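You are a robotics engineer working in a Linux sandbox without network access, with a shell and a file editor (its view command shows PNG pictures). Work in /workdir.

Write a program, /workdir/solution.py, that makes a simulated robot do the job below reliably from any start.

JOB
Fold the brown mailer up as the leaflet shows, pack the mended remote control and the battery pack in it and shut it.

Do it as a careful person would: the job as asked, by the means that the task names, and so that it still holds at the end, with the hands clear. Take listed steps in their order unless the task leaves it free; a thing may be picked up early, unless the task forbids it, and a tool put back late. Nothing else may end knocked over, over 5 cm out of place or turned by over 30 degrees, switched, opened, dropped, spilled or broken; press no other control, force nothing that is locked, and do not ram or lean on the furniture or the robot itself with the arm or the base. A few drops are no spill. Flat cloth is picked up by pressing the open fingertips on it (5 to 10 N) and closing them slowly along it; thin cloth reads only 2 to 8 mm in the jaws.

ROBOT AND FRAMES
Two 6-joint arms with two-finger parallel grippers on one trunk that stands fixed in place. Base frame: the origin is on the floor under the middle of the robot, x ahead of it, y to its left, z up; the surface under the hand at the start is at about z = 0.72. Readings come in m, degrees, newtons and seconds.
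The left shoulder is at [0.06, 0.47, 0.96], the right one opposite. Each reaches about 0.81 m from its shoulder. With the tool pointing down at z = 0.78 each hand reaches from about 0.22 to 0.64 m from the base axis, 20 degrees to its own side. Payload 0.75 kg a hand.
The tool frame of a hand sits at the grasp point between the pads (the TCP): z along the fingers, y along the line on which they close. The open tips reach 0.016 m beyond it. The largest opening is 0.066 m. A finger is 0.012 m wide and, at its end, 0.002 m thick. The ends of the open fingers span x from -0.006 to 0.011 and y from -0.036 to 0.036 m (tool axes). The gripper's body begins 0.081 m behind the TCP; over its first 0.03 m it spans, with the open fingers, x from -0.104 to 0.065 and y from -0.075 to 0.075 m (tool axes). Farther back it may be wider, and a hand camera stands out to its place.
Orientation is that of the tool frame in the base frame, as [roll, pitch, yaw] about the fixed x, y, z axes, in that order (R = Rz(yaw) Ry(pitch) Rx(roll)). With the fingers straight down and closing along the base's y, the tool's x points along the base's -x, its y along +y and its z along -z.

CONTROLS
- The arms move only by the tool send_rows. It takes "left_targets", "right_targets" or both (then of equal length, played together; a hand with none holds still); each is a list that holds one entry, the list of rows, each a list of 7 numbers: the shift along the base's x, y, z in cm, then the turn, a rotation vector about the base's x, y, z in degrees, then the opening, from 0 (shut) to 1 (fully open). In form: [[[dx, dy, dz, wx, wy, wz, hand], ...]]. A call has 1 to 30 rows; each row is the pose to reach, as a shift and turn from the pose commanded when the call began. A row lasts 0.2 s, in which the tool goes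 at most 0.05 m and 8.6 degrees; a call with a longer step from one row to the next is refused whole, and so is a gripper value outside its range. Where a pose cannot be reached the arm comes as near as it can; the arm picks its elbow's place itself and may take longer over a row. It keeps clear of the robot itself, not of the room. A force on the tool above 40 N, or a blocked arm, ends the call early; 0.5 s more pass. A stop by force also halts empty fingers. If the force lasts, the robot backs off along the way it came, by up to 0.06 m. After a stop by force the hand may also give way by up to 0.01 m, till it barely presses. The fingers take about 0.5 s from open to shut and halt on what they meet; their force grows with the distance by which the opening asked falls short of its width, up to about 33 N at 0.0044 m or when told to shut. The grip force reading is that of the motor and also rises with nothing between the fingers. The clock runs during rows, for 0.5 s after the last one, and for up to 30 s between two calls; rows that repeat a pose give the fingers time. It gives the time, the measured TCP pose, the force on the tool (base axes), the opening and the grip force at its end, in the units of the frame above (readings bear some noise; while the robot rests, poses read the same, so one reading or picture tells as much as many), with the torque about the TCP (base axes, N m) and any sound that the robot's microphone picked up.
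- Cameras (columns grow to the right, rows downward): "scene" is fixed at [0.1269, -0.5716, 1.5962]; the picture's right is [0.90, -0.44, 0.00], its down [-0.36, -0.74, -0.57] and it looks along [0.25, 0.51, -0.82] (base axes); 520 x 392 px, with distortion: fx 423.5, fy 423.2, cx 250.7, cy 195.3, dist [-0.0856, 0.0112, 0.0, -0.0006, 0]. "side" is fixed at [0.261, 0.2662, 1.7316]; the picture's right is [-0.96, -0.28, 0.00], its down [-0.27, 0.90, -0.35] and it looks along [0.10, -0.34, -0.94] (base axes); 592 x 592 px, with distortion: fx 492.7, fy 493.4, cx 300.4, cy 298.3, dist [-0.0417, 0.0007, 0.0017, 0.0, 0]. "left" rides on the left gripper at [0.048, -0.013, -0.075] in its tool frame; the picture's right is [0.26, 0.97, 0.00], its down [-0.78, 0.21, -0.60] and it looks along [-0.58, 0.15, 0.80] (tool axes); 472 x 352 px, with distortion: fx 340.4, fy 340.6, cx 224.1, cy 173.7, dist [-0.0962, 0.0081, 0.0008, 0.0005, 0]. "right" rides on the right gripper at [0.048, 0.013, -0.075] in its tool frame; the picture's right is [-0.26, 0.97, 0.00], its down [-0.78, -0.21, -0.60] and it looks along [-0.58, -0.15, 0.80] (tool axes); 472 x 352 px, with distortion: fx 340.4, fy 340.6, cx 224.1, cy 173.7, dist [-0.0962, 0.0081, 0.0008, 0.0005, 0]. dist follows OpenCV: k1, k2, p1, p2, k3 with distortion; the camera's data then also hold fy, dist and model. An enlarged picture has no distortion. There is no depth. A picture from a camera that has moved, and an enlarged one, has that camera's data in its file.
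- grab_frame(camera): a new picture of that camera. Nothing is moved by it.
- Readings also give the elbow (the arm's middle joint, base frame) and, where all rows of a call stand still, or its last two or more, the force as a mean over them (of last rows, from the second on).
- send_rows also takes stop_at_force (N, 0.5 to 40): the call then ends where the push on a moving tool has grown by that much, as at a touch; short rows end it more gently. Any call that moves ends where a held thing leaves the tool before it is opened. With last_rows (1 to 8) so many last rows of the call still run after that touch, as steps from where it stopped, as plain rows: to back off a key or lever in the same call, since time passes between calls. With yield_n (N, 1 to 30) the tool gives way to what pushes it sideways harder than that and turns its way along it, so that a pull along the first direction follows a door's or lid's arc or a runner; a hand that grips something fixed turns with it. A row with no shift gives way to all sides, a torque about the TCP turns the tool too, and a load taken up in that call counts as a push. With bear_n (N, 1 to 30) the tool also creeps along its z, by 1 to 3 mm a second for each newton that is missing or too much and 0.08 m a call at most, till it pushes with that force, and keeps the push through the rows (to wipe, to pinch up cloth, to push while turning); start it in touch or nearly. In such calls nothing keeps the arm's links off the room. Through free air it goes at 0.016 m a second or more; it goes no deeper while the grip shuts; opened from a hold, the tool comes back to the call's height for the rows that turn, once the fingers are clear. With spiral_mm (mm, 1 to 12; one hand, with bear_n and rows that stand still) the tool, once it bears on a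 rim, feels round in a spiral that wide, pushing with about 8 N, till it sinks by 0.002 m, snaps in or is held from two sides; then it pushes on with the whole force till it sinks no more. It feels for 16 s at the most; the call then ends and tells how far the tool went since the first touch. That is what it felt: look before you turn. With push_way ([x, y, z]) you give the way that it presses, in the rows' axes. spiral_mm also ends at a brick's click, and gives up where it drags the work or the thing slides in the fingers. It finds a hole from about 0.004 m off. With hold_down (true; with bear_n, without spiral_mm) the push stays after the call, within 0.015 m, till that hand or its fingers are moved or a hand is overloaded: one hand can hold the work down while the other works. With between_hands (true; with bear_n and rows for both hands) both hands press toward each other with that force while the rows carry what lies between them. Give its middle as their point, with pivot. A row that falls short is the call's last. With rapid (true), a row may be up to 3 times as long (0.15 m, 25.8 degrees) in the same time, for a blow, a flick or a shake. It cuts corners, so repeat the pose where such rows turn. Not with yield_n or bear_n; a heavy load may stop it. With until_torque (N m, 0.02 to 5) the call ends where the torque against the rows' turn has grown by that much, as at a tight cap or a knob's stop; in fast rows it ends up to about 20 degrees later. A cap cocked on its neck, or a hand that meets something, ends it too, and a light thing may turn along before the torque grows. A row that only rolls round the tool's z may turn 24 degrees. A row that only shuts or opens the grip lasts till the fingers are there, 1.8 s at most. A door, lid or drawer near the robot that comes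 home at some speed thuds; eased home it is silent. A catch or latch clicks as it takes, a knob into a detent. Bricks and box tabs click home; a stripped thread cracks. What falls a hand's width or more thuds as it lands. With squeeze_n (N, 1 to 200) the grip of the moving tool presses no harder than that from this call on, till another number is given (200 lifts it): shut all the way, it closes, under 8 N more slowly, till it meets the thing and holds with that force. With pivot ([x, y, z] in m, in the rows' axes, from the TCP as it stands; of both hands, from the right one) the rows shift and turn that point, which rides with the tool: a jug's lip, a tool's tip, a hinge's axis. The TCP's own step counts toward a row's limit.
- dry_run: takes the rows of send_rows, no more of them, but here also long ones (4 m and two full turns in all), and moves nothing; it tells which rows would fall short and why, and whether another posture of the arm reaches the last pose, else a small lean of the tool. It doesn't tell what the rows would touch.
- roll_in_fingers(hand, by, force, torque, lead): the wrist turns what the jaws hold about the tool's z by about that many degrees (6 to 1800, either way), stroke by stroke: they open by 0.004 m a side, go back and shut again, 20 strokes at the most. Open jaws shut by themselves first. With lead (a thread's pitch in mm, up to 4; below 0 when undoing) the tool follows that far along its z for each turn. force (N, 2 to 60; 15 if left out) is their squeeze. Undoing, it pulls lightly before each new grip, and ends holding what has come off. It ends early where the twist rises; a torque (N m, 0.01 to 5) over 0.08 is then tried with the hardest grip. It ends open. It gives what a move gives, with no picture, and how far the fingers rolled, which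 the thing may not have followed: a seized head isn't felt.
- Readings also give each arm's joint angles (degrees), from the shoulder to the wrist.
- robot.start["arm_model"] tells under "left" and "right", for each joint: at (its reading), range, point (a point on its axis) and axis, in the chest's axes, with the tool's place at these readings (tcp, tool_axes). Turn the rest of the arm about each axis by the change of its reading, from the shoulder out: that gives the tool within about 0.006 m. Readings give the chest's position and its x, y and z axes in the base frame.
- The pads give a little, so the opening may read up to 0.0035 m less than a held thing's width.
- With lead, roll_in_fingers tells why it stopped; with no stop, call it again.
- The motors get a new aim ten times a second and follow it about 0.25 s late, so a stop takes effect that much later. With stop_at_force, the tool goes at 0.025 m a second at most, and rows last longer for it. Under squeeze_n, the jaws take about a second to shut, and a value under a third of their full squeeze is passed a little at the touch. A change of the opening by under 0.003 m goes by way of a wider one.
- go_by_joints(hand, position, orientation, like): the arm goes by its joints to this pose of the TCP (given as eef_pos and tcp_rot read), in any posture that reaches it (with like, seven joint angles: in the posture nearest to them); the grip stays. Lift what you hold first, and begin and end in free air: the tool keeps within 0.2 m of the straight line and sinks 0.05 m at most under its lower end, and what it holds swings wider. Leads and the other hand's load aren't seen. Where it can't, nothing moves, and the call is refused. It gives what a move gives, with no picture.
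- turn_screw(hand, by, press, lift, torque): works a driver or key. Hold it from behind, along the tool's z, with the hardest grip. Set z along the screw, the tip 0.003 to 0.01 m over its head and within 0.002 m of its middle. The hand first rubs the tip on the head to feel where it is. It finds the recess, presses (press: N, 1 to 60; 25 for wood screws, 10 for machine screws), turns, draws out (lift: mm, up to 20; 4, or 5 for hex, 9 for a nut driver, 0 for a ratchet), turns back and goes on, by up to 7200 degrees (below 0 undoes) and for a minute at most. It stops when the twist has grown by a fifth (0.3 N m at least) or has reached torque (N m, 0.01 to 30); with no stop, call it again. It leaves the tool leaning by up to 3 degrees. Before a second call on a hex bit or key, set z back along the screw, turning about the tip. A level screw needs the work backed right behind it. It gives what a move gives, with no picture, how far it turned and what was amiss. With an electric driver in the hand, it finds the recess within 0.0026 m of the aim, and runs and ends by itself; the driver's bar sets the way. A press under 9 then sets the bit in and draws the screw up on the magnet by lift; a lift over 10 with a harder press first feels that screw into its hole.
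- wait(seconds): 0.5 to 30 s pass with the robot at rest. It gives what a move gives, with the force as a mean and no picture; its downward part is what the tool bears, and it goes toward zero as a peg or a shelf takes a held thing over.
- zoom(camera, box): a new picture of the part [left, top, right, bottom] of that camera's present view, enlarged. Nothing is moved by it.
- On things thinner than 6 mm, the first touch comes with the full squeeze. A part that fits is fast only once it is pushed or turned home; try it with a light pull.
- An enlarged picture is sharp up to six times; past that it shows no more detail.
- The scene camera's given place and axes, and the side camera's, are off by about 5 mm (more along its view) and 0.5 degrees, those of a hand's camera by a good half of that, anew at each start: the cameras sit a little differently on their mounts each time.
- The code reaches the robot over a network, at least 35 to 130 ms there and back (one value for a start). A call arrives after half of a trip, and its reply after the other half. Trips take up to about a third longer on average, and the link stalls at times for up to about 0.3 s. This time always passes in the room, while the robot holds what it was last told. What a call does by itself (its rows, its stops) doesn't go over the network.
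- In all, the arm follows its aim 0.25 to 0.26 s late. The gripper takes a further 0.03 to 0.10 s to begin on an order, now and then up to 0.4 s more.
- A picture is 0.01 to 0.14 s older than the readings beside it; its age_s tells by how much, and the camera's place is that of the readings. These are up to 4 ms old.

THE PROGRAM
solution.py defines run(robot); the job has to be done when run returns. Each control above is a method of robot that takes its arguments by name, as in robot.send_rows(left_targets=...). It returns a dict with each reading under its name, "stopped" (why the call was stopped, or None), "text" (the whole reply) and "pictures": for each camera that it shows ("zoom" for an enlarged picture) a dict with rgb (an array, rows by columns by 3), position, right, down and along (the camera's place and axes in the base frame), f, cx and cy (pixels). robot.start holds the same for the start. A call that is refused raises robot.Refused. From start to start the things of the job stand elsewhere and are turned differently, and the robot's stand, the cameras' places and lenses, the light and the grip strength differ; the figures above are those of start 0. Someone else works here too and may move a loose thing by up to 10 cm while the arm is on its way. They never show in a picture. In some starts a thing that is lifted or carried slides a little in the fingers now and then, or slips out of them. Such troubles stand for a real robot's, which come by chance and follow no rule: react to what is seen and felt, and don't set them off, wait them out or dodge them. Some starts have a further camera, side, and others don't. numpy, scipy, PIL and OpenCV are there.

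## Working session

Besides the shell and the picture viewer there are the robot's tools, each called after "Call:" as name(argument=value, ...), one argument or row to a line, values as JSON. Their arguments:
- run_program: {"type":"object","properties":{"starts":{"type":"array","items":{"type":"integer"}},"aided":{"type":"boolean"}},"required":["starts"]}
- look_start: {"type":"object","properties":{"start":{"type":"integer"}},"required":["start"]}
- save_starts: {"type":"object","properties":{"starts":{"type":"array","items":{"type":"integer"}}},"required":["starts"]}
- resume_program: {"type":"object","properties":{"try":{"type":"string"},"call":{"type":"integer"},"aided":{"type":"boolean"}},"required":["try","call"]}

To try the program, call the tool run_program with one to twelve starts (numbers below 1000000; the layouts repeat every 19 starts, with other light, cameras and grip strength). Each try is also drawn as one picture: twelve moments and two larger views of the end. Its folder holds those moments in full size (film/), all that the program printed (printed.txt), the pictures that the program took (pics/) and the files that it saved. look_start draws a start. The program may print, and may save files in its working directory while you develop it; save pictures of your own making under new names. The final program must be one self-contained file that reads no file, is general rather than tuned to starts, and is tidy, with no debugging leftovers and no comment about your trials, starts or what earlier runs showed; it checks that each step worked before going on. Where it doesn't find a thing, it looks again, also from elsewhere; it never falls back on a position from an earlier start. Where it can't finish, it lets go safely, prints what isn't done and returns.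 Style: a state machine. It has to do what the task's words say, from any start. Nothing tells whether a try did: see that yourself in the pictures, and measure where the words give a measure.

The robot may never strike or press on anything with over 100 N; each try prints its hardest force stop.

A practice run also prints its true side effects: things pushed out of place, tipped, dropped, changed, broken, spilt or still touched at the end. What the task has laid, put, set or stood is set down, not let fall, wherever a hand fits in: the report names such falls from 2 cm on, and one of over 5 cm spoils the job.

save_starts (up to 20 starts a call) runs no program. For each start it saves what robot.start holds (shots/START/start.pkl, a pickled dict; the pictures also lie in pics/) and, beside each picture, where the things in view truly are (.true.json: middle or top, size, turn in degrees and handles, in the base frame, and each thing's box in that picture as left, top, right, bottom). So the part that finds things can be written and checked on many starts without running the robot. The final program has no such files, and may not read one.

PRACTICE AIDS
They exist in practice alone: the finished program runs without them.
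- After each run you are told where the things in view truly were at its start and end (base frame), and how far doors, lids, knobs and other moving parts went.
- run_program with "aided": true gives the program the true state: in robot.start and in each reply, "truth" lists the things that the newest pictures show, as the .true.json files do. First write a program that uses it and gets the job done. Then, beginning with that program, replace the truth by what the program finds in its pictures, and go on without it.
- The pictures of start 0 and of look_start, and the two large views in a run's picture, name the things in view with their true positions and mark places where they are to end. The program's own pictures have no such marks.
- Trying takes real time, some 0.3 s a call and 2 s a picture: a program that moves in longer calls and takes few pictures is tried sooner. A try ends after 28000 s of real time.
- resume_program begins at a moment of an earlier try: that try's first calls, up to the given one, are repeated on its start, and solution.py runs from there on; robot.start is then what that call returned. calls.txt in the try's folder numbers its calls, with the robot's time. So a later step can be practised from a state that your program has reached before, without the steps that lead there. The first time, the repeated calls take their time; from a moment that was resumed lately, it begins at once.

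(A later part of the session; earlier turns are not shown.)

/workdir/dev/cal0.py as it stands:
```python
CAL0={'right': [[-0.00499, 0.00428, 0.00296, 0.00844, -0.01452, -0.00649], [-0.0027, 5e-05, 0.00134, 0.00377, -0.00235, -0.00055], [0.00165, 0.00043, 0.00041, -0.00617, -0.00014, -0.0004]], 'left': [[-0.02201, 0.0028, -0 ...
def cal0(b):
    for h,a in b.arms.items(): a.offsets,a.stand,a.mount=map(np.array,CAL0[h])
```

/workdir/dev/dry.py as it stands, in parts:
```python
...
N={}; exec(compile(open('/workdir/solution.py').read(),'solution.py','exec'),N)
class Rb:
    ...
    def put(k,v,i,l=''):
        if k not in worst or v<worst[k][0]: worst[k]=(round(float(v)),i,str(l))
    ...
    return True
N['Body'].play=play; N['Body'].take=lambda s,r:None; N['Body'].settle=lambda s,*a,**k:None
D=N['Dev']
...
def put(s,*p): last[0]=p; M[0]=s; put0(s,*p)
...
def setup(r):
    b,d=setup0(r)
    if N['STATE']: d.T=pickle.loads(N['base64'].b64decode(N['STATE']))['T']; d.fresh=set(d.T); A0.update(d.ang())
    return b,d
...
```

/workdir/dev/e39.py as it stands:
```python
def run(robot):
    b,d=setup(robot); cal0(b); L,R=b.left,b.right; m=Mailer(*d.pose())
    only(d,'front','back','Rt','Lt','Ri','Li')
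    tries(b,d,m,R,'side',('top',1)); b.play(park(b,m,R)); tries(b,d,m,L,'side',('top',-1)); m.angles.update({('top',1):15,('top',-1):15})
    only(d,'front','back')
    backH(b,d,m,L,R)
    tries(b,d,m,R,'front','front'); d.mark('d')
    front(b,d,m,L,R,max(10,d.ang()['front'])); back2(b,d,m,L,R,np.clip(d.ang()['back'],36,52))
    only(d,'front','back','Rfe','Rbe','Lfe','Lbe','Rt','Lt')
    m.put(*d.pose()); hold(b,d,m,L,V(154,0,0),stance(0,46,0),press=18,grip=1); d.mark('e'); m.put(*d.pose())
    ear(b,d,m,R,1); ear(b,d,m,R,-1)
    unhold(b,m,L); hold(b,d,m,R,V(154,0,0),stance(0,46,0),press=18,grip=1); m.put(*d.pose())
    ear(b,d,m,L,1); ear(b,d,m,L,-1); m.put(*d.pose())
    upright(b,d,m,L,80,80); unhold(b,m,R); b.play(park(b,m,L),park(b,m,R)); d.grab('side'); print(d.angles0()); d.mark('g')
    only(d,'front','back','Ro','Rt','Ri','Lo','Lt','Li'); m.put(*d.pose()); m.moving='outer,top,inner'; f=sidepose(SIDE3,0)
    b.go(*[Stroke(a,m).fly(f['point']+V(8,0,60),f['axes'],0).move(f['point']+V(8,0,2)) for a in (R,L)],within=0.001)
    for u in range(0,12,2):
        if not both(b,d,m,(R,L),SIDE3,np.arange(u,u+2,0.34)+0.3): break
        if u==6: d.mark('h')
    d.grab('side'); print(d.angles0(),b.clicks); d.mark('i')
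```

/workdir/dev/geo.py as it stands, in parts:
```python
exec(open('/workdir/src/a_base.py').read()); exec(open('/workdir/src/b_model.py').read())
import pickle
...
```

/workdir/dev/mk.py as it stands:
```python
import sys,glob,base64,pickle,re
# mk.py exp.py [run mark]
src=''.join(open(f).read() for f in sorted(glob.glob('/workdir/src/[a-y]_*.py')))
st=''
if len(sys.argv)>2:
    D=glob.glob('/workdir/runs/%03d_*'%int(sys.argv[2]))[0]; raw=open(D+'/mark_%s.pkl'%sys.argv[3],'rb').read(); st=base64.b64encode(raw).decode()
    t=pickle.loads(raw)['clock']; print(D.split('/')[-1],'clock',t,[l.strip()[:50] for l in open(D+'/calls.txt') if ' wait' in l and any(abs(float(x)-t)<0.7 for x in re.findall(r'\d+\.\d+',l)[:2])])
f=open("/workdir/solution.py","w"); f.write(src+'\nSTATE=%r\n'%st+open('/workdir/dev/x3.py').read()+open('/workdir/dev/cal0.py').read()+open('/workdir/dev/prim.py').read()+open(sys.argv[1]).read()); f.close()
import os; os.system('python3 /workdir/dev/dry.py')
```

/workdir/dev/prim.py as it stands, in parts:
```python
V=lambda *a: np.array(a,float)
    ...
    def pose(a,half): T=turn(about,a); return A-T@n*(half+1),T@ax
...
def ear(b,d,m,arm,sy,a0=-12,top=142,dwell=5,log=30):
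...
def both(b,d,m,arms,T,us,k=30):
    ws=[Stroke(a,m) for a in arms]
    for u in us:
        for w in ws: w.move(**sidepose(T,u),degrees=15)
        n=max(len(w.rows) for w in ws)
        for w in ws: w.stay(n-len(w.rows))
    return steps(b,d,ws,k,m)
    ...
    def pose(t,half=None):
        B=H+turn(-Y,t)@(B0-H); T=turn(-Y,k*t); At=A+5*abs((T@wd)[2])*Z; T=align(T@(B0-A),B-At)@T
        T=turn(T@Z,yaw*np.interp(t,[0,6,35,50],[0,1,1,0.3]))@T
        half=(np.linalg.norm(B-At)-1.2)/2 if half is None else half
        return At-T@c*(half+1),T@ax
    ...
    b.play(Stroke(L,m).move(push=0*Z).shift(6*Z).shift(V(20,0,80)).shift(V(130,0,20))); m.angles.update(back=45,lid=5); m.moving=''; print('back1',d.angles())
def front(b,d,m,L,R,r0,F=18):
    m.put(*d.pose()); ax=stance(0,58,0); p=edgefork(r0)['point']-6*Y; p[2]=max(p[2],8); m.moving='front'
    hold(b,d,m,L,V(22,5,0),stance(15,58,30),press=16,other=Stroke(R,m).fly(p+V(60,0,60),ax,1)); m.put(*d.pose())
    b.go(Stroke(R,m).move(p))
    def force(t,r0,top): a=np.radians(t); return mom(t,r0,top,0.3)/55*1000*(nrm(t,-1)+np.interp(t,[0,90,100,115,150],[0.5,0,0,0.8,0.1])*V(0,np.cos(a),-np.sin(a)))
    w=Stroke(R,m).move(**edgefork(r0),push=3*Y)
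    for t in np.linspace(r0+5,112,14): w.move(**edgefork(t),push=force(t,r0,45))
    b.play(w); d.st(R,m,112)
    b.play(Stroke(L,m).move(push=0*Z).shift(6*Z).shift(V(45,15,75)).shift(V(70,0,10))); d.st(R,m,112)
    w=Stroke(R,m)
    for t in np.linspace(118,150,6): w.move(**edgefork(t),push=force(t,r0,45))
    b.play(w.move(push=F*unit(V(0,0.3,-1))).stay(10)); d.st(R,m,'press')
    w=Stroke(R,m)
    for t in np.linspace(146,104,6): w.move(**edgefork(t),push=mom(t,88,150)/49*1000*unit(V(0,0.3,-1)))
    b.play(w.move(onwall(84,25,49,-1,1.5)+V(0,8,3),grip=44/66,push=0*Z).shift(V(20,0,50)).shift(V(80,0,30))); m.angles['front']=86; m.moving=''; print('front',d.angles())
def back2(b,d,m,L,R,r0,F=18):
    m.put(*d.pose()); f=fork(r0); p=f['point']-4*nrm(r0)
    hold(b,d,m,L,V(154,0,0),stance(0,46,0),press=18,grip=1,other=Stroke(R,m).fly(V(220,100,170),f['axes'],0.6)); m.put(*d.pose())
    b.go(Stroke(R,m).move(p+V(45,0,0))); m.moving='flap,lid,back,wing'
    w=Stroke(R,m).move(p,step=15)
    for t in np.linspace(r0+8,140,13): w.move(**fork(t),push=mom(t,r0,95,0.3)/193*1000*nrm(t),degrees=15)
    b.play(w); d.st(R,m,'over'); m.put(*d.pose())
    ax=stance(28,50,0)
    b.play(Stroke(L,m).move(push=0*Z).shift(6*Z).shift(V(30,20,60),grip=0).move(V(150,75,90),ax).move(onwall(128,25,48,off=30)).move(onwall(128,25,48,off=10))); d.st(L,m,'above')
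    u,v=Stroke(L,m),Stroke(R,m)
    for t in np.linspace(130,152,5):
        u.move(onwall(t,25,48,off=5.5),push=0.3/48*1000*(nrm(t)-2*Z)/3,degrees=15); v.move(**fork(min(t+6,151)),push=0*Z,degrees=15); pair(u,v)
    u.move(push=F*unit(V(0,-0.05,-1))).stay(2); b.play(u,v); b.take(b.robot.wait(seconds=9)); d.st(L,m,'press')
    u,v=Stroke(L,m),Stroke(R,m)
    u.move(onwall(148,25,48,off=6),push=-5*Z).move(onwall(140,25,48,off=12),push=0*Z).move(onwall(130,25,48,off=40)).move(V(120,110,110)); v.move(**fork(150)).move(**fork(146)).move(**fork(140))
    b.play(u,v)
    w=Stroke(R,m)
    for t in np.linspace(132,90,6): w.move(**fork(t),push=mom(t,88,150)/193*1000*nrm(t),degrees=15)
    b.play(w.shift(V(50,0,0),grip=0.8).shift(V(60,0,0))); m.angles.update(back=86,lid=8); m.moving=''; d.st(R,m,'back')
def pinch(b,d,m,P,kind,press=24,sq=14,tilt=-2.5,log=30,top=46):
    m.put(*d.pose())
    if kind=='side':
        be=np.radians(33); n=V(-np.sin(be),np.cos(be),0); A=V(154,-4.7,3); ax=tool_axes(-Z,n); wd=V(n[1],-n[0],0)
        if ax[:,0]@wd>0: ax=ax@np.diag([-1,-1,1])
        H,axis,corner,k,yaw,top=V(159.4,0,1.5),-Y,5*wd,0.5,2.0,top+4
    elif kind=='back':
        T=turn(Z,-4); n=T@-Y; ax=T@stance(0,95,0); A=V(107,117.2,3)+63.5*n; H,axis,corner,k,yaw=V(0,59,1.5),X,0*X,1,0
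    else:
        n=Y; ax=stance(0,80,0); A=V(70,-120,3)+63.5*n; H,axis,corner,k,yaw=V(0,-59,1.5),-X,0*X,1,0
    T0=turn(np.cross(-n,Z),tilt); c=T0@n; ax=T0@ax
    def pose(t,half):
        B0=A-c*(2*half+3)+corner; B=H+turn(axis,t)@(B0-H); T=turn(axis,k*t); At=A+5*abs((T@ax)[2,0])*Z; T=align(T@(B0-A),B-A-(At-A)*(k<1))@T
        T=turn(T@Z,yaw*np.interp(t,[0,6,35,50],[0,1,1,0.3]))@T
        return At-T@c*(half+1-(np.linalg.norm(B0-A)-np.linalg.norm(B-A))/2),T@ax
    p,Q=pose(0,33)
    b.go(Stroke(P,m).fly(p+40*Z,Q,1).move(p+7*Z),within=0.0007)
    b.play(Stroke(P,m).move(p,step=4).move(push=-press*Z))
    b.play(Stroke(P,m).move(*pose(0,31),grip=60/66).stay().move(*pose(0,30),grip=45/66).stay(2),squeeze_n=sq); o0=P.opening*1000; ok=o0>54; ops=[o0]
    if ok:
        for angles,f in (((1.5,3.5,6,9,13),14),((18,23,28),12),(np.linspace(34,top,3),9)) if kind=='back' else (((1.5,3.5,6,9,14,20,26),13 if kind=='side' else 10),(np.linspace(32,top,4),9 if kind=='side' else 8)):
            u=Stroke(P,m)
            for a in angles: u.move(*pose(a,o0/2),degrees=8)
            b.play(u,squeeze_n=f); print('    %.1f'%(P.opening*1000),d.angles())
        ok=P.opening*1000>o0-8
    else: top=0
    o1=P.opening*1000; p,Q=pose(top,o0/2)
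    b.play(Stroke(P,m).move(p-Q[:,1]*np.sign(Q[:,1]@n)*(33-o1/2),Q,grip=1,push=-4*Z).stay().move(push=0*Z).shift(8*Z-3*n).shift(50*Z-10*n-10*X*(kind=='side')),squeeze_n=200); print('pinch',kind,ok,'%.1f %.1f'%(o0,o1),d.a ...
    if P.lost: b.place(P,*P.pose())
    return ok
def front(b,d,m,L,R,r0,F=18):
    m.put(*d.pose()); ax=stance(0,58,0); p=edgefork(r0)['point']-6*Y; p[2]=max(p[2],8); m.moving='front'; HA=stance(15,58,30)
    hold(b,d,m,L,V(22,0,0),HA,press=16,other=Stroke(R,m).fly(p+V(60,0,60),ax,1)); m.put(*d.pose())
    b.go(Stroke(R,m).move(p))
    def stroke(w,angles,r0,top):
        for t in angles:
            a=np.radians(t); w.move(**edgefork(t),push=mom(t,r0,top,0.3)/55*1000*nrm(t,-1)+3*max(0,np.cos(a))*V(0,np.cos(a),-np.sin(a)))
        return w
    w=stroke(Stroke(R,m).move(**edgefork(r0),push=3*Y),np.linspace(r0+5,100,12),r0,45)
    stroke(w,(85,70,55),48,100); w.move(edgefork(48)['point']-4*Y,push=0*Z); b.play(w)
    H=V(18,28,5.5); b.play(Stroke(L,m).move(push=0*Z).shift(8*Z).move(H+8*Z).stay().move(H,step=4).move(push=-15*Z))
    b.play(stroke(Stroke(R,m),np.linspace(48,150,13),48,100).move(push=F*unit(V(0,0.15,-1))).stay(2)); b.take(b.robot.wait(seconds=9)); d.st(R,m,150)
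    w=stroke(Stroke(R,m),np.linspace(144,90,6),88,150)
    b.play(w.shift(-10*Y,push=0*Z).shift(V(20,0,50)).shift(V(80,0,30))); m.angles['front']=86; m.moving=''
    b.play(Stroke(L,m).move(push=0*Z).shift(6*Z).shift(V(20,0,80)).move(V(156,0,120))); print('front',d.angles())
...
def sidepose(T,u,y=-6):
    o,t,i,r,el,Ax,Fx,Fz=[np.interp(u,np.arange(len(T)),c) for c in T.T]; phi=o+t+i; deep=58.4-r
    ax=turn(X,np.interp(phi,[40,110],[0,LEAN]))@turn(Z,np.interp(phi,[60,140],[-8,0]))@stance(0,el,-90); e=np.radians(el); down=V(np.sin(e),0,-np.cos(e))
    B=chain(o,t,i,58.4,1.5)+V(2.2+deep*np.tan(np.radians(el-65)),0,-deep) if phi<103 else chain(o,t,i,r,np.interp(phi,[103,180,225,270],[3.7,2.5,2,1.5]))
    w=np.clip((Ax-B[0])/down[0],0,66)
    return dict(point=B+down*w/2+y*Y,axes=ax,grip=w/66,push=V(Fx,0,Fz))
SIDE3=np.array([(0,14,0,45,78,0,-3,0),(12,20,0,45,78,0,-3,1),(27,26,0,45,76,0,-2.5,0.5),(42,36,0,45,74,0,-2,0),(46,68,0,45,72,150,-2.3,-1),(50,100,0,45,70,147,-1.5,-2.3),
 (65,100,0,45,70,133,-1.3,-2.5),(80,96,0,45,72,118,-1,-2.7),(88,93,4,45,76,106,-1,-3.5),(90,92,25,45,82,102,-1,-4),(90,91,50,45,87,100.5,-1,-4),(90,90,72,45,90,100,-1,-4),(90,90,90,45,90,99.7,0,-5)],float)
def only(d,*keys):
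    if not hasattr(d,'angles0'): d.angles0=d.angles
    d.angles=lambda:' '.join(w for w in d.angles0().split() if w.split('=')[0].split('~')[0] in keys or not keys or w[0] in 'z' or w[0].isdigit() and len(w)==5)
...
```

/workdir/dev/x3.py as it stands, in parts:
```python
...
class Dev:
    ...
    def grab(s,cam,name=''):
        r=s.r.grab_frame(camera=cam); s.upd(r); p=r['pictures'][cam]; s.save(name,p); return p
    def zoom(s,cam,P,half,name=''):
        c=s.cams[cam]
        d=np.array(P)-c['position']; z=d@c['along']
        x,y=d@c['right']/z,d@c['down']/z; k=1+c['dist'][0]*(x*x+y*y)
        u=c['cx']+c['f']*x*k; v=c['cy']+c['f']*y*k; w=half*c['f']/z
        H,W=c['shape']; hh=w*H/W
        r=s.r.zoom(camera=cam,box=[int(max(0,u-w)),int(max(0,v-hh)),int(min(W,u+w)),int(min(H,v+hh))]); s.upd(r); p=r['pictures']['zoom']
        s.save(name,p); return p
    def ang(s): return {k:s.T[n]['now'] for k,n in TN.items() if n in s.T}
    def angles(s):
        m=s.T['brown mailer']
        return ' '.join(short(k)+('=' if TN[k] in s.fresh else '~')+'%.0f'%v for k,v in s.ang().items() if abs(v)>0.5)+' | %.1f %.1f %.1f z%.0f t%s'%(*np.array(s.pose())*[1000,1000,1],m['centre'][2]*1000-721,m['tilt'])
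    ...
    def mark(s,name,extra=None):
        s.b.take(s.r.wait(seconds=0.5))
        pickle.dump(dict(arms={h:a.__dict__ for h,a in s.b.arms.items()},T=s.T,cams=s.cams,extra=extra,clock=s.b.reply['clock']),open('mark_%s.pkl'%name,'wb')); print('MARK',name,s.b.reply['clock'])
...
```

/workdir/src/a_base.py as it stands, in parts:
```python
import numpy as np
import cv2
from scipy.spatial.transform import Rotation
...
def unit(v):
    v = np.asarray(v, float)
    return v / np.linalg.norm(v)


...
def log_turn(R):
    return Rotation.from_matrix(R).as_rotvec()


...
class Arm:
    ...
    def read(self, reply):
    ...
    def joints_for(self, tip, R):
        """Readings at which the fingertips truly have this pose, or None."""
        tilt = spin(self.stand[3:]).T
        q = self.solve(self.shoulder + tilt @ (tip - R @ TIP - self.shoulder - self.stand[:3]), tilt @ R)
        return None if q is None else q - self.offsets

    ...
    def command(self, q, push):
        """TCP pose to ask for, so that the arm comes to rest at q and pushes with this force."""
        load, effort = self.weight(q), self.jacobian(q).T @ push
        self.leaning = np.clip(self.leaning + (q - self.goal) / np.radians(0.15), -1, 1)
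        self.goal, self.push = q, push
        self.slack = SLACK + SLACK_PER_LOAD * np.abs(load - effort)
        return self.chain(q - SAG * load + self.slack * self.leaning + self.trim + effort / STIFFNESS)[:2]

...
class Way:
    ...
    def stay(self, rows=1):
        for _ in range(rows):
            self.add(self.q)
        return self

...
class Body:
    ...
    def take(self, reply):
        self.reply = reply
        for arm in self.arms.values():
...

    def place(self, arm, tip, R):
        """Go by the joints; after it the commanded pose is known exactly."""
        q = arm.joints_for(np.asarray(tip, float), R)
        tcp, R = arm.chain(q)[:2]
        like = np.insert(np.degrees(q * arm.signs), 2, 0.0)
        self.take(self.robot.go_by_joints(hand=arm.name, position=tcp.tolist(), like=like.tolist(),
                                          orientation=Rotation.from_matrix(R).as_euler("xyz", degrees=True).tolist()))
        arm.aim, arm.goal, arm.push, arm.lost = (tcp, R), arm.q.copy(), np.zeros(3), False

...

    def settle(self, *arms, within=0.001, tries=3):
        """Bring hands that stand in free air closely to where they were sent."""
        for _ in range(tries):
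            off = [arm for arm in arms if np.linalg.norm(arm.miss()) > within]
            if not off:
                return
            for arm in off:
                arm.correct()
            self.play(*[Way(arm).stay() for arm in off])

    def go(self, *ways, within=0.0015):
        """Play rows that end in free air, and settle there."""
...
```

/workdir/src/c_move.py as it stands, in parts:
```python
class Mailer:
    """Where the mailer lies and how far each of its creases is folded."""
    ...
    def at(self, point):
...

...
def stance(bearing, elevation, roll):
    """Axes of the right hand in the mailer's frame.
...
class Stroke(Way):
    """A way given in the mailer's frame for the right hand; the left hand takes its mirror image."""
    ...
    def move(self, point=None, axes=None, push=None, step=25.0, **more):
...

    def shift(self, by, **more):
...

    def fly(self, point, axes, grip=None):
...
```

```bash
cd /workdir
python3 - <<'E'
s=open('/workdir/src/a_base.py').read()
a=s.index("    def place(self, arm, tip, R):"); z=s.index("    def settle(self")
new='''    def steer(self, arm, tcp, R):
        """Command a pose outright, so that the commanded pose is known exactly afterwards."""
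        like = np.insert(np.degrees(arm.goal * arm.signs), 2, 0.0)
        self.take(self.robot.go_by_joints(hand=arm.name, position=tcp.tolist(), like=like.tolist(),
                                          orientation=Rotation.from_matrix(R).as_euler("xyz", degrees=True).tolist()))
        arm.aim, arm.lost = (tcp, R), False

    def place(self, arm, tip, R):
        """Go to a pose of the fingertips by the joints."""
        self.steer(arm, *arm.command(arm.joints_for(np.asarray(tip, float), R), np.zeros(3)))

    def send(self, ways, first, **options):
        """Send up to 30 rows in one call; tell how many of them ran."""
        targets, aims, long_rows = {}, {}, False
        for way in ways:
            arm, rows = way.arm, []
            before = arm.aim
            for q, grip, push in way.rows[first:first + 30]:
                tcp, R = arm.command(q, push)
                rows.append([*((tcp - arm.aim[0]) * 100), *np.degrees(log_turn(R @ arm.aim[1].T)), grip])
                long_rows |= np.linalg.norm(tcp - before[0]) > 0.049
                long_rows |= np.linalg.norm(log_turn(R @ before[1].T)) > 0.148
                before, arm.grip = (tcp, R), grip
            targets[arm.name + "_targets"] = [np.array(rows).tolist()]
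            aims[arm] = before
        if long_rows:
            targets["rapid"] = True
        self.take(self.robot.send_rows(**targets, **options))
        stop = self.reply["stopped"] or ""
        for arm, aim in aims.items():
            arm.aim = aim
        if not stop and "out of reach" not in self.reply["text"]:
            return len(rows)
        print("stopped:", stop or "out of reach")
        row = re.search(r"row (\\d+)", stop)
        done = int(row.group(1)) if row else len(rows)
        harmless = "left the tool" in stop or not stop
        for way in ways:
            arm = way.arm
            q, arm.grip, push = way.rows[first + done - 1]
            self.steer(arm, *(arm.command(q, push) if harmless else arm.command(arm.q, np.zeros(3))))
        return done if harmless else 0

    def play(self, *ways, **options):
        """Send the rows of one or two hands; tell whether they ran to their end."""
        count, first = max(len(way.rows) for way in ways), 0
        for way in ways:
            way.stay(count - len(way.rows))
        while first < count:
            done = self.send(ways, first, **options)
            if not done:
                return False
            first += done
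        return True

'''
s=s[:a]+new+s[z:]
s=s.replace("import numpy as np\nimport cv2","import re\n\nimport numpy as np\nimport cv2")
open('/workdir/src/a_base.py','w').write(s)
d=open('/workdir/dev/dry.py').read()
d=d.replace("N['Body'].play=play;","N['Body'].play=play; N['Body'].steer=lambda *a:None;")
open('/workdir/dev/dry.py','w').write(d)
p=open('/workdir/dev/prim.py').read()
p=p.replace("def front(b,d,m,L,R,r0,F=18)","def front(b,d,m,L,R,r0,F=10)").replace("F*unit(V(0,0.15,-1))","F*unit(V(0,0.3,-1))").replace("def back2(b,d,m,L,R,r0,F=18)","def back2(b,d,m,L,R,r0,F=11)")
open('/workdir/dev/prim.py','w').write(p)
E
cat > dev/e40.py <<'E'
def run(robot):
    b,d=setup(robot); cal0(b); L,R=b.left,b.right; m=Mailer(*d.pose())
    only(d,'front','back','Ro','Rt','Ri','Lo','Lt','Li'); m.put(*d.pose()); m.moving='outer,top,inner,ear'; f=sidepose(SIDE3,0)
    b.go(*[Stroke(a,m).fly(f['point']+V(8,0,60),f['axes'],0).move(f['point']+V(8,0,2)) for a in (R,L)],within=0.001)
    for u in range(0,12):
        if not both(b,d,m,(R,L),SIDE3,np.linspace(u,u+1,4)[1:]): break
        if u==7: d.mark('h')
    d.grab('side'); print(d.angles0(),b.clicks); d.mark('i')
E
python3 dev/mk.py dev/e40.py 60 h | cut -c1-250
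```

```text
dry ok, about 17 s
060_start0 clock 307.1 ['135 307.1 s wait']
```

Call:
resume_program(
  try="060_start0",
  call=135,
  aided=true,
)

```text
start 0: the program ran to its end; ended at 330 s after 19 calls; force stops 1, the hardest at 48 N; side effects: post box right front ear is still touched; post box right back ear is still touched; picture: runs/062_start0/film.png
truly, at the start (base frame, m): brown mailer middle [0.339, 0.045, 0.721], turned -97.0 degrees; mended remote control middle [0.27, -0.321, 0.728], turned -86.0 degrees; brown mailer inside top [0.343, 0.044, 0.723], turned -97.0 degrees; battery pack middle [0.475, -0.362, 0.728], turned -88.0 degrees; brown mailer back wall middle [0.428, 0.034, 0.721], turned to -0.0 degrees (shut 90.0, open 0.0); brown mailer front wall middle [0.25, 0.055, 0.721], turned to 0.0 degrees (shut 90.0, open 0.0); brown mailer left outer wall middle [0.354, 0.173, 0.721], turned to -0.0 degrees (shut 90.0, open 0.0); brown mailer right outer wall middle [0.324, -0.083, 0.721], turned to -0.0 degrees (shut 90.0, open 0.0); brown mailer left back ear middle [0.441, 0.155, 0.721], turned to 0.0 degrees (shut 90.0, open 0.0); brown mailer right back ear middle [0.412, -0.086, 0.721], turned to 0.0 degrees (shut 90.0, open 0.0); brown mailer left front ear middle [0.265, 0.175, 0.721], turned to -0.0 degrees (shut 90.0, open 0.0); brown mailer left wall top middle [0.358, 0.206, 0.721], turned to 0.0 degrees (shut 90.0, open 0.0); brown mailer right front ear middle [0.237, -0.065, 0.721], turned to -0.0 degrees (shut 90.0, open 0.0); brown mailer lid middle [0.515, 0.024, 0.721], turned to -0.0 degrees (shut 90.0, open 0.0); brown mailer right wall top middle [0.32, -0.117, 0.721], turned to 0.0 degrees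 (shut 90.0, open 0.0); brown mailer right inner wall middle [0.316, -0.15, 0.721], turned to 0.0 degrees (shut 90.0, open 0.0)
truly, at the end (base frame, m): brown mailer middle [0.358, 0.015, 0.721], turned -91.0 degrees; mended remote control middle [0.27, -0.321, 0.728], turned -86.0 degrees; brown mailer inside top [0.362, 0.015, 0.723], turned -91.0 degrees; battery pack middle [0.475, -0.362, 0.728], turned -88.0 degrees; brown mailer left front ear middle [0.327, 0.114, 0.75], turned to 83.7 degrees (shut 90.0, open 0.0); brown mailer right front ear middle [0.324, -0.08, 0.75], turned to 86.9 degrees (shut 90.0, open 0.0); brown mailer left outer wall middle [0.36, 0.144, 0.722], turned to -0.0 degrees (shut 90.0, open 0.0); brown mailer right back ear middle [0.394, -0.084, 0.754], turned to 81.5 degrees (shut 90.0, open 0.0); brown mailer right outer wall middle [0.356, -0.114, 0.722], turned to 0.1 degrees (shut 90.0, open 0.0); brown mailer left wall top middle [0.361, 0.178, 0.723], turned to 33.4 degrees (shut 90.0, open 0.0); brown mailer left back ear middle [0.429, 0.135, 0.75], turned to -13.7 degrees (shut 90.0, open 0.0); brown mailer right wall top middle [0.356, -0.148, 0.722], turned to -0.2 degrees (shut 90.0, open 0.0); brown mailer left inner wall middle [0.361, 0.205, 0.742], turned to 0.9 degrees (shut 90.0, open 0.0); brown mailer right lid wing middle [0.431, -0.095, 0.84], turned to -1.0 degrees (shut 90.0, open 0.0); brown mailer front wall middle [0.3, 0.016, 0.752], turned to 90.7 degrees (shut 90.0, open 0.0); brown mailer back wall middle [0.421, 0.014, 0.752], turned to 82.4 degrees (shut 90.0, open 0.0)
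truly, parts that move: brown mailer back wall turns from 90 (shut) to 0 (open) degrees: -0 at the start, -0 to 148.5 on the way, 82.4 at the end; brown mailer front wall turns from 90 (shut) to 0 (open) degrees: 0 at the start, 0 to 147 on the way, 90.7 at the end; brown mailer left outer wall turns from 90 (shut) to 0 (open) degrees: -0 at the start, -0.2 to 1.4 on the way, -0 at the end; brown mailer right outer wall turns from 90 (shut) to 0 (open) degrees: -0 at the start, -0.2 to 0.8 on the way, 0.1 at the end; brown mailer left back ear turns from 90 (shut) to 0 (open) degrees: 0 at the start, -47.5 to 4.1 on the way, -13.7 at the end; brown mailer right back ear turns from 90 (shut) to 0 (open) degrees: 0 at the start, -13.1 to 148.3 on the way, 81.5 at the end; brown mailer left front ear turns from 90 (shut) to 0 (open) degrees: -0 at the start, -28 to 157.1 on the way, 83.7 at the end; brown mailer left wall top turns from 90 (shut) to 0 (open) degrees: 0 at the start, 0 to 70.9 on the way, 33.4 at the end
  0 r tip [218.9  -4.5  45.1] miss [-0.4  1.5 11.1] F [ 1.  -0.  -3.1] op 0.0 | front~88 back~89 Lo=1 Lt=34 Li=1 361.5 z0
  0 r tip [197.   -3.3  75.6] miss [-0.9  2.7  8.6] F [ 0.3  0.9 -2.9] op 0.0 | front~88 back~89 Lo=1 Lt=34 Li=1 361.4 z0
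  0 r tip [162.5  -2.1  99.7] miss [-0.5  3.9  7.3] F [ 0.   0.5 -2.9] op 0.0 | front~88 back~89 Lo=1 Lt=34 Li=1 361.4 z0
  0 r tip [137.7  -2.8  95.1] miss [1.2 3.2 5.3] F [-0.3  0.2  1.3] op 29.1 | front~88 back~89 Lo=1 Lt=34 Li=1 361.4 z0
  0 r tip [125.1  -3.1  71.9] miss [4.5 2.9 4.7] F [ 2.6 -1.7  2. ] op 56.6 | front~88 back~89 Lo=1 Lt=34 Li=1 361.4 z0
  0 r tip [109.9  -3.6  65.8] miss [6.  2.4 3.4] F [ 2.7 -3.   0.9] op 61.2 | front~88 back~89 Lo=1 Lt=34 Li=1 361.4 z0
  0 r tip [93.9 -4.3 61.2] miss [6.2 1.7 3.1] F [ 3.6 -2.2  0.7] op 65.5 | front=88 back~89 Lo=1 Lt=34 Li=1 361.3 z0
  0 r tip [83.5 -3.8 55. ] miss [6.2 2.2 1.1] F [ 2.4 -1.3  1.3] op 59.3 | front=88 back~89 Lo=1 Lt=34 Li=1 361.3 z0
MARK h 322.8
  0 r tip [82.7 -2.6 43. ] miss [6.5 3.4 2.7] F [ 3.5 -0.8  1.3] op 51.9 | front=90 back=85 Lt=34 Li~1 359.4 z0
  0 r tip [85.4 -1.9 37.3] miss [4.3 4.1 9.5] F [ 6.2 -4.6 11.8] op 39.7 | front=92 back=84 Lt=33 Li=1 358.2 z0
  0 r tip [84.2 -1.5 37.9] miss [-3.8  4.5 17.4] F [ 2.8 -3.7 17.9] op 24.1 | front=90 back=82 Lt=33 Li=1 358.2 z0
  0 r tip [92.1 -1.5 38.2] miss [-2.8  4.5 20.5] F [-1.  -0.9 14.8] op 10.5 | front=91 back=82 Lt=33 Li=1 358.3 z0
front=91 back=82 flap~1 Rfe=88 Rbe=83 Rw=-1 Lfe=84 Lbe=-14 Lt=33 Li=1 | 358.3 15.2 -90.9 z0 t0 0
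MARK i 329.5
```

```bash
cd /workdir
python3 - <<'E'
e=open('/workdir/dev/e39.py').read()
a=e.index("    for u in range(0,12,2):")
e=e[:a]+"""    for u in range(0,12):
        if not both(b,d,m,(R,L),SIDE3,np.linspace(u,u+1,4)[1:]): break
    d.grab('side'); print(d.angles0(),b.clicks)
    for sq,F in ((8,8),(15,16)):
        b.play(*[Stroke(a,m).shift(-3*Z,grip=0,push=-F*Z).stay(5) for a in (R,L)],squeeze_n=sq); d.st(R,m,sq)
    b.play(*[Stroke(a,m).shift(Z,grip=0.4,push=0*Z).stay(2) for a in (R,L)],squeeze_n=200); d.st(R,m,'open'); d.grab('side'); d.mark('i')
"""
e=e.replace("    ear(b,d,m,R,1); ear","    st=d.st; d.st=lambda *a:None\n    ear(b,d,m,R,1); ear").replace("d.mark('g')","d.mark('g'); d.st=st")
open('/workdir/dev/e39.py','w').write(e)
p=open('/workdir/dev/prim.py').read()
p=p.replace("9 if kind=='side' else 8)):","12 if kind=='side' else 8)):")
open('/workdir/dev/prim.py','w').write(p)
E
python3 dev/mk.py dev/e39.py 22 a | cut -c1-250 | tail -3
```

```text
line [806] of 3 {'r:Rfe': (6, 2, 'fing'), 'l:Lfe': (6, 0, 'fing')}
dry ok, about 220 s
022_start0 clock 16.3 ['12 16.3 s wait']
```

Call:
resume_program(
  try="022_start0",
  call=12,
  aided=true,
)

```text
start 0: the program ran to its end; ended at 303 s after 122 calls; force stops 0; side effects: post box right front ear is still touched; post box left inner is still touched; post box right inner is still touched; picture: runs/063_start0/film.png
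truly, at the start (base frame, m): brown mailer middle [0.339, 0.045, 0.721], turned -97.0 degrees; mended remote control middle [0.27, -0.321, 0.728], turned -86.0 degrees; brown mailer inside top [0.343, 0.044, 0.723], turned -97.0 degrees; battery pack middle [0.475, -0.362, 0.728], turned -88.0 degrees; brown mailer back wall middle [0.428, 0.034, 0.721], turned to -0.0 degrees (shut 90.0, open 0.0); brown mailer front wall middle [0.25, 0.055, 0.721], turned to 0.0 degrees (shut 90.0, open 0.0); brown mailer left outer wall middle [0.354, 0.173, 0.721], turned to -0.0 degrees (shut 90.0, open 0.0); brown mailer right outer wall middle [0.324, -0.083, 0.721], turned to -0.0 degrees (shut 90.0, open 0.0); brown mailer left back ear middle [0.441, 0.155, 0.721], turned to 0.0 degrees (shut 90.0, open 0.0); brown mailer right back ear middle [0.412, -0.086, 0.721], turned to 0.0 degrees (shut 90.0, open 0.0); brown mailer left front ear middle [0.265, 0.175, 0.721], turned to -0.0 degrees (shut 90.0, open 0.0); brown mailer left wall top middle [0.358, 0.206, 0.721], turned to 0.0 degrees (shut 90.0, open 0.0); brown mailer right front ear middle [0.237, -0.065, 0.721], turned to -0.0 degrees (shut 90.0, open 0.0); brown mailer lid middle [0.515, 0.024, 0.721], turned to -0.0 degrees (shut 90.0, open 0.0); brown mailer right wall top middle [0.32, -0.117, 0.721], turned to 0.0 degrees (shut 90.0, open 0.0); brown mailer right inner wall middle [0.316, -0.15, 0.721], turned to 0.0 degrees (shut 90.0, open 0.0)
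truly, at the end (base frame, m): brown mailer middle [0.364, -0.018, 0.722], turned -90.0 degrees; mended remote control middle [0.27, -0.321, 0.728], turned -86.0 degrees; brown mailer inside top [0.368, -0.018, 0.723], turned -90.0 degrees; battery pack middle [0.475, -0.362, 0.728], turned -88.0 degrees; brown mailer left outer wall middle [0.364, 0.08, 0.753], turned to 89.7 degrees (shut 90.0, open 0.0); brown mailer left inner wall middle [0.364, 0.074, 0.755], turned to 101.1 degrees (shut 90.0, open 0.0); brown mailer left front ear middle [0.33, 0.077, 0.753], turned to 89.5 degrees (shut 90.0, open 0.0); brown mailer right front ear middle [0.33, -0.109, 0.752], turned to 99.0 degrees (shut 90.0, open 0.0); brown mailer left wall top middle [0.364, 0.077, 0.784], turned to 79.3 degrees (shut 90.0, open 0.0); brown mailer left back ear middle [0.4, 0.077, 0.754], turned to 89.5 degrees (shut 90.0, open 0.0); brown mailer right inner wall middle [0.365, -0.142, 0.733], turned to 7.3 degrees (shut 90.0, open 0.0); brown mailer right back ear middle [0.401, -0.109, 0.753], turned to 98.5 degrees (shut 90.0, open 0.0); brown mailer right outer wall middle [0.365, -0.147, 0.721], turned to 0.3 degrees (shut 90.0, open 0.0); brown mailer right wall top middle [0.365, -0.174, 0.723], turned to 155.5 degrees (shut 90.0, open 0.0); brown mailer front wall middle [0.304, -0.018, 0.752], turned to 87.7 degrees (shut 90.0, open 0.0); brown mailer back wall middle [0.426, -0.018, 0.752], turned to 84.4 degrees (shut 90.0, open 0.0)
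truly, parts that move: brown mailer back wall turns from 90 (shut) to 0 (open) degrees: -0 at the start, -0 to 145.9 on the way, 84.4 at the end; brown mailer front wall turns from 90 (shut) to 0 (open) degrees: 0 at the start, 0 to 144.8 on the way, 87.7 at the end; brown mailer left outer wall turns from 90 (shut) to 0 (open) degrees: -0 at the start, -0.3 to 91.2 on the way, 89.7 at the end; brown mailer right outer wall turns from 90 (shut) to 0 (open) degrees: -0 at the start, -0.2 to 36.7 on the way, 0.3 at the end; brown mailer left back ear turns from 90 (shut) to 0 (open) degrees: 0 at the start, -22.5 to 141.1 on the way, 89.5 at the end; brown mailer right back ear turns from 90 (shut) to 0 (open) degrees: 0 at the start, -9.2 to 143.8 on the way, 98.5 at the end; brown mailer left front ear turns from 90 (shut) to 0 (open) degrees: -0 at the start, -23.4 to 149.8 on the way, 89.5 at the end; brown mailer left wall top turns from 90 (shut) to 0 (open) degrees: 0 at the start, 0 to 96 on the way, 79.3 at the end
ck=86 365.8 z0
MARK e 182.9
front~86 back~92 lid~1 flap~1 Rfe=77 Rbe=76 Rw=-1 Rt=12 Ri=-2 Lfe=79 Lbe=75 Lw=1 Lt=14 Li=-1 | 366.5 -3.2 -89.4 z1 t0
MARK g 271.2
  0 r tip [216.7  -3.9  36.1] miss [-2.7  2.1  2.1] F [ 2.8 -0.5 -1.9] op 0.1 | front~86 back~92 Ro=2 Rt=26 Ri=5 Lo=2 Lt=27 Li=6 369.0 z0
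  0 r tip [195.1  -5.   67.9] miss [-2.8  1.   1. ] F [ 1.6  0.5 -2.5] op 0.1 | front~86 back~92 Ro=13 Rt=36 Ri=10 Lo=14 Lt=36 Li=10 367.2 z1
  0 r tip [161.4  -4.9  91.9] miss [-1.6  1.1 -0.5] F [ 0.6  0.4 -2.1] op 0.1 | front~86 back~92 Ro=27 Rt=46 Ri=13 Lo=31 Lt=44 Li=13 367.6 z0
  0 r tip [134.1  -5.3  90.2] miss [-2.4  0.7  0.4] F [ 0.8 -0.4  1.7] op 29.0 | front~86 back~92 Ro=36 Rt=71 Ri=13 Lo=46 Lt=61 Li=12 367.9 z0
  0 r tip [122.3  -6.1  66.3] miss [ 1.7 -0.1 -0.9] F [ 4.3 -1.9  1.3] op 56.2 | front~86 back~92 Ro=37 Rt=99 Ri=12 Lo=46 Lt=93 Li=11 366.0 z0
  0 r tip [107.2  -6.5  59.6] miss [ 3.3 -0.5 -2.8] F [ 5.8 -2.9  2.7] op 61.4 | front~86 back~92 Ro=23 Rt=105 Ri=7 Lo=55 Lt=96 Li=10 366.4 z0
  0 r tip [94.2 -4.  57.2] miss [ 6.5  2.  -0.9] F [ 7.9 -3.   5.4] op 65.8 | front~86 back~92 Ro=23 Rt=113 Ri=7 Lo=74 Lt=93 Li=9 367.1 z0
  0 r tip [86.6 -1.8 52.6] miss [ 9.3  4.2 -1.3] F [ 8.6 -2.4  7.5] op 60.6 | front=84 back~92 Ro=22 Rt=118 Ri=4 Lo=91 Lt=85 Li=10 368.3 z0
  0 r tip [83.6 -2.9 37.4] miss [ 7.4  3.1 -3. ] F [ 5.5 -2.   2.6] op 52.9 | front=84 back=84 Ro=15 Rt=138 Ri=7 Lo=91 Lt=81 Li=35 369.9 z0
  0 r tip [85.3 -5.2 26.5] miss [ 4.2  0.8 -1.3] F [ 4.1 -1.2  3.5] op 38.8 | front=84 back=84 Ro=8 Rt=151 Ri=8 Lo=89 Lt=90 Li=48 368.7 z0
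stopped: stopped in row 3 (left hand): the held thing left the tool; the commanded pose is now the measured one
  0 r tip [89.  -6.6 19.3] miss [ 1.  -0.6 -1.1] F [ 2.8 -0.8  2.5] op 24.3 | front=85 back=85 Ro=3 Rt=158 Ri=9 Lo=89 Lt=92 Li=70 368.2 z0
  0 r tip [90.8 -8.3 17.3] miss [-4.  -2.3 -0.4] F [-7.7  4.7  0.3] op 10.6 | front=84 back=84 Rt=157 Ri=12 Lo=89 Lt=75 Li=96 367.6 z1
front=84 back=84 lid~1 flap~1 Rfe=103 Rbe=103 Rw~-1 Rt=157 Ri=12 Lfe=89 Lbe=89 Lw~1 Lo=89 Lt=74 Li=98 | 367.3 -7.7 -89.7 z0 t0 0
8 r tip [94.9 -8.6 14.8] miss [ 0.1 -2.6  0.1] F [-0.4  0.2  8.9] op 2.8 | front=85 back=84 Rt=153 Ri=6 Lo=90 Lt=71 Li=109 367.3 z0
15 r tip [94.  -7.9 12.3] miss [-0.9 -1.9  0.6] F [-5.   3.3 14. ] op 2.8 | front=88 back=84 Rt=155 Ri=6 Lo=90 Lt=73 Li=107 367.3 z0
open r tip [ 90.3 -11.7  11. ] miss [-4.5 -5.7 -1.7] F [-3.  -0.7  0.6] op 26.1 | front=88 back=84 Rt=156 Ri=7 Lo=90 Lt=79 Li=101 364.2 z1
MARK i 302.6
```

```bash
cd /workdir
grep wait runs/063_start0/calls.txt
cat >> dev/prim.py <<'E'
SIDE4=np.array([(0,14,0,45,78,0,-2,0),(2,27,6,45,78,0,-2.5,0),(14,36,10,45,78,0,-2.5,0),(31,43,13,45,76,0,-2,0),(50,44,13,45,74,170,-1.8,0),(66,47,13,45,72,160,-1.8,-0.7),(72,64,13,45,70,140,-1.5,-2),(76,84,12,45,70,130,-1,-2.7),
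 (85,92,12,45,72,116,-1,-3),(90,92,25,45,80,104,-1,-3.5),(90,92,50,45,87,101,-1,-4),(90,91,70,45,90,100,-1,-4),(90,86,94,45,90,99.7,0,-5)],float)
E
cat > dev/e40.py <<'E'
def run(robot):
    b,d=setup(robot); cal0(b); L,R=b.left,b.right; d.grab('side'); d.grab('scene'); print(d.angles()); m=Mailer(*d.pose()); a=d.ang()
    if min(a['front'],a['back'])<80 or min(a[k+' ear',s] for k in('front','back') for s in(1,-1))<68 or min(a['top',1],a['top',-1])<9: print('bad state'); return
    only(d,'front','back','Ro','Rt','Ri','Lo','Lt','Li'); m.put(*d.pose()); m.moving='outer,top,inner,ear'; f=sidepose(SIDE4,0)
    b.go(*[Stroke(a,m).fly(f['point']+V(8,0,60),f['axes'],0).move(f['point']+V(8,0,2)) for a in (R,L)],within=0.001)
    for u in (0,2,4,6,8,10):
        if not both(b,d,m,(R,L),SIDE4,np.linspace(u,u+2,7)[1:]): break
    for sq,F in ((5,10),):
        b.play(*[Stroke(a,m).shift(-3*Z,grip=0,push=-F*Z).stay(5) for a in (R,L)],squeeze_n=sq); d.st(R,m,sq)
    b.play(*[Stroke(a,m).shift(-4*X,grip=0.3,push=0*Z).stay(2) for a in (R,L)],squeeze_n=200); d.st(R,m,'open')
    b.play(*[Stroke(a,m).shift(Z,grip=0.7).stay(2).shift(V(0,0,60)).shift(V(60,0,20)) for a in (R,L)]); d.st(R,m,'away'); d.zoom('side',m.at([0,0,30]),0.14); d.mark('i')
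    a=d.ang(); m.put(*d.pose()); arms=[h for h,s in((R,1),(L,-1)) if a['inner',s]+a['top',s]>170]
    if arms:
        ax=stance(0,60,0); P=V(93,-5,68)
        b.go(*[Stroke(h,m).fly(P+V(10,0,30),ax,0).move(P+5*Z) for h in arms],within=0.001)
        for F in (8,16,24): b.play(*[Stroke(h,m).move(P,push=-F*Z).stay(2) for h in arms]); d.st(arms[0],m,F)
        b.play(*[Stroke(h,m).move(P,push=0*Z).shift(V(60,0,60)) for h in arms]); d.st(R,m,'end'); d.zoom('side',m.at([0,0,30]),0.14); d.mark('j')
    print(b.clicks)
E
python3 dev/mk.py dev/e40.py 63 g | cut -c1-250
```

```text
12 16.5 s wait
53 103.4 s wait
61 131.7 s wait
73 171.0 s wait
79 182.9 s wait
111 271.2 s wait
134 302.6 s wait
line [792, 615, 531] of 6 {'l:Lw': (7, 2, 'cam')}
dry ok, about 19 s
063_start0 clock 271.2 ['111 271.2 s wait']
```

Call:
resume_program(
  try="063_start0",
  call=111,
  aided=true,
)

```text
start 0: the program ran to its end; ended at 292 s after 14 calls; force stops 0; side effects: none; picture: runs/064_start0/film.png
truly, at the start (base frame, m): brown mailer middle [0.339, 0.045, 0.721], turned -97.0 degrees; mended remote control middle [0.27, -0.321, 0.728], turned -86.0 degrees; brown mailer inside top [0.343, 0.044, 0.723], turned -97.0 degrees; battery pack middle [0.475, -0.362, 0.728], turned -88.0 degrees; brown mailer back wall middle [0.428, 0.034, 0.721], turned to -0.0 degrees (shut 90.0, open 0.0); brown mailer front wall middle [0.25, 0.055, 0.721], turned to 0.0 degrees (shut 90.0, open 0.0); brown mailer left outer wall middle [0.354, 0.173, 0.721], turned to -0.0 degrees (shut 90.0, open 0.0); brown mailer right outer wall middle [0.324, -0.083, 0.721], turned to -0.0 degrees (shut 90.0, open 0.0); brown mailer left back ear middle [0.441, 0.155, 0.721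], turned to 0.0 degrees (shut 90.0, open 0.0); brown mailer right back ear middle [0.412, -0.086, 0.721], turned to 0.0 degrees (shut 90.0, open 0.0); brown mailer left front ear middle [0.265, 0.175, 0.721], turned to -0.0 degrees (shut 90.0, open 0.0); brown mailer left wall top middle [0.358, 0.206, 0.721], turned to 0.0 degrees (shut 90.0, open 0.0); brown mailer right front ear middle [0.237, -0.065, 0.721], turned to -0.0 degrees (shut 90.0, open 0.0); brown mailer lid middle [0.515, 0.024, 0.721], turned to -0.0 degrees (shut 90.0, open 0.0); brown mailer right wall top middle [0.32, -0.117, 0.721], turned to 0.0 degrees (shut 90.0, open 0.0); brown mailer right inner wall middle [0.316, -0.15, 0.721], turned to 0.0 degrees (shut 90.0, open 0.0)
truly, at the end (base frame, m): brown mailer middle [0.367, 0.004, 0.721], turned -89.0 degrees; mended remote control middle [0.27, -0.321, 0.728], turned -86.0 degrees; brown mailer inside top [0.371, 0.004, 0.723], turned -89.0 degrees; battery pack middle [0.475, -0.362, 0.728], turned -88.0 degrees; brown mailer right inner wall middle [0.37, -0.153, 0.763], turned to 1.3 degrees (shut 90.0, open 0.0); brown mailer left wall top middle [0.366, 0.099, 0.784], turned to 69.7 degrees (shut 90.0, open 0.0); brown mailer left lid wing middle [0.423, 0.114, 0.841], turned to 1.1 degrees (shut 90.0, open 0.0); brown mailer right lid wing middle [0.427, -0.105, 0.841], turned to -1.2 degrees (shut 90.0, open 0.0); brown mailer left outer wall middle [0.366, 0.102, 0.752], turned to 89.9 degrees (shut 90.0, open 0.0); brown mailer left front ear middle [0.33, 0.098, 0.753], turned to 89.6 degrees (shut 90.0, open 0.0); brown mailer left inner wall middle [0.366, 0.066, 0.781], turned to 27.7 degrees (shut 90.0, open 0.0);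 brown mailer right front ear middle [0.332, -0.098, 0.753], turned to 77.6 degrees (shut 90.0, open 0.0); brown mailer right wall top middle [0.37, -0.155, 0.73], turned to 89.3 degrees (shut 90.0, open 0.0); brown mailer left back ear middle [0.398, 0.099, 0.75], turned to 89.6 degrees (shut 90.0, open 0.0); brown mailer right back ear middle [0.402, -0.097, 0.75], turned to 75.7 degrees (shut 90.0, open 0.0); brown mailer right outer wall middle [0.369, -0.125, 0.724], turned to 4.3 degrees (shut 90.0, open 0.0)
truly, parts that move: brown mailer back wall turns from 90 (shut) to 0 (open) degrees: -0 at the start, -0 to 145.9 on the way, 92.4 at the end; brown mailer front wall turns from 90 (shut) to 0 (open) degrees: 0 at the start, 0 to 143.3 on the way, 86.1 at the end; brown mailer left outer wall turns from 90 (shut) to 0 (open) degrees: -0 at the start, -0.3 to 90.3 on the way, 89.9 at the end; brown mailer right outer wall turns from 90 (shut) to 0 (open) degrees: -0 at the start, -0.3 to 26.3 on the way, 4.3 at the end; brown mailer left back ear turns from 90 (shut) to 0 (open) degrees: 0 at the start, -22.5 to 142.6 on the way, 89.6 at the end; brown mailer right back ear turns from 90 (shut) to 0 (open) degrees: 0 at the start, -9.2 to 139.2 on the way, 75.7 at the end; brown mailer left front ear turns from 90 (shut) to 0 (open) degrees: -0 at the start, -19.2 to 149.4 on the way, 89.6 at the end; brown mailer left wall top turns from 90 (shut) to 0 (open) degrees: 0 at the start, 0 to 89.4 on the way, 69.7 at the end
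front~86 back~92 lid~1 flap~1 Rfe=77 Rbe=73 Rw=-1 Rt=11 Ri=-1 Lfe=79 Lbe=75 Lw=1 Lt=15 Li=-1 | 367.5 -3.0 -89.5 z1 t0
  0 r tip [197.8  -3.8  59.8] miss [0.1 2.2 1.9] F [ 2.6  0.3 -1. ] op 0.0 | front~86 back~92 Ro=6 Rt=39 Ri=12 Lo=7 Lt=42 Li=11 369.1 z0
  0 r tip [146.1  -7.   93.4] miss [-2.6 -1.   0.3] F [-2.2  3.6 -1.4] op 45.2 | front~86 back~92 Ro=26 Rt=50 Ri=6 Lo=41 Lt=58 Li=10 368.3 z0
  0 r tip [107.4  -5.6  79. ] miss [1.2 0.4 0.2] F [ 3.2 -1.8  2.5] op 65.8 | front~86 back~92 Ro=26 Rt=87 Ri=10 Lo=56 Lt=80 Li=11 368.4 z0
  0 r tip [88.8 -3.7 45.1] miss [ 5.4  2.3 -2.8] F [ 5.5 -0.2  2.8] op 65.8 | front~86 back~92 Ro=12 Rt=137 Ri=8 Lo=78 Lt=89 Li=12 369.1 z0
  0 r tip [87.  -2.  26.7] miss [ 5.4  4.  -0.5] F [ 4.6 -0.4  3.7] op 39.1 | front=87 back~92 Ro=6 Rt=152 Ri=8 Lo=90 Lt=66 Li=40 372.7 z0
  0 r tip [91.8 -3.  20.8] miss [-3.   3.   2.7] F [-9.3  4.9  0.4] op 10.1 | front=86 back~92 Rt=157 Ri=10 Lo=90 Lt=66 Li=40 372.7 z0
5 r tip [90.3 -4.7 18.1] miss [-4.6  1.3  3. ] F [-5.8  4.2  9.1] op 4.5 | front=87 back~92 Rt=156 Ri=10 Lo=90 Lt=66 Li=40 372.3 z0
open r tip [88.6 -6.1 17.9] miss [-2.2 -0.1  2.7] F [ 2.9 -1.9  2.7] op 20.1 | front=86 back~92 Rt=153 Ri=7 Lo=90 Lt=66 Li=41 371.5 z0
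away r tip [151.3  -5.1  95.4] miss [ 0.5  0.9 -0.8] F [-3.6  2.4 -1.4] op 46.3 | front~86 back~92 Ro=4 Rt=89 Ri=1 Lo=90 Lt=69 Li=28 367.4 z0
MARK i 291.8
0
```

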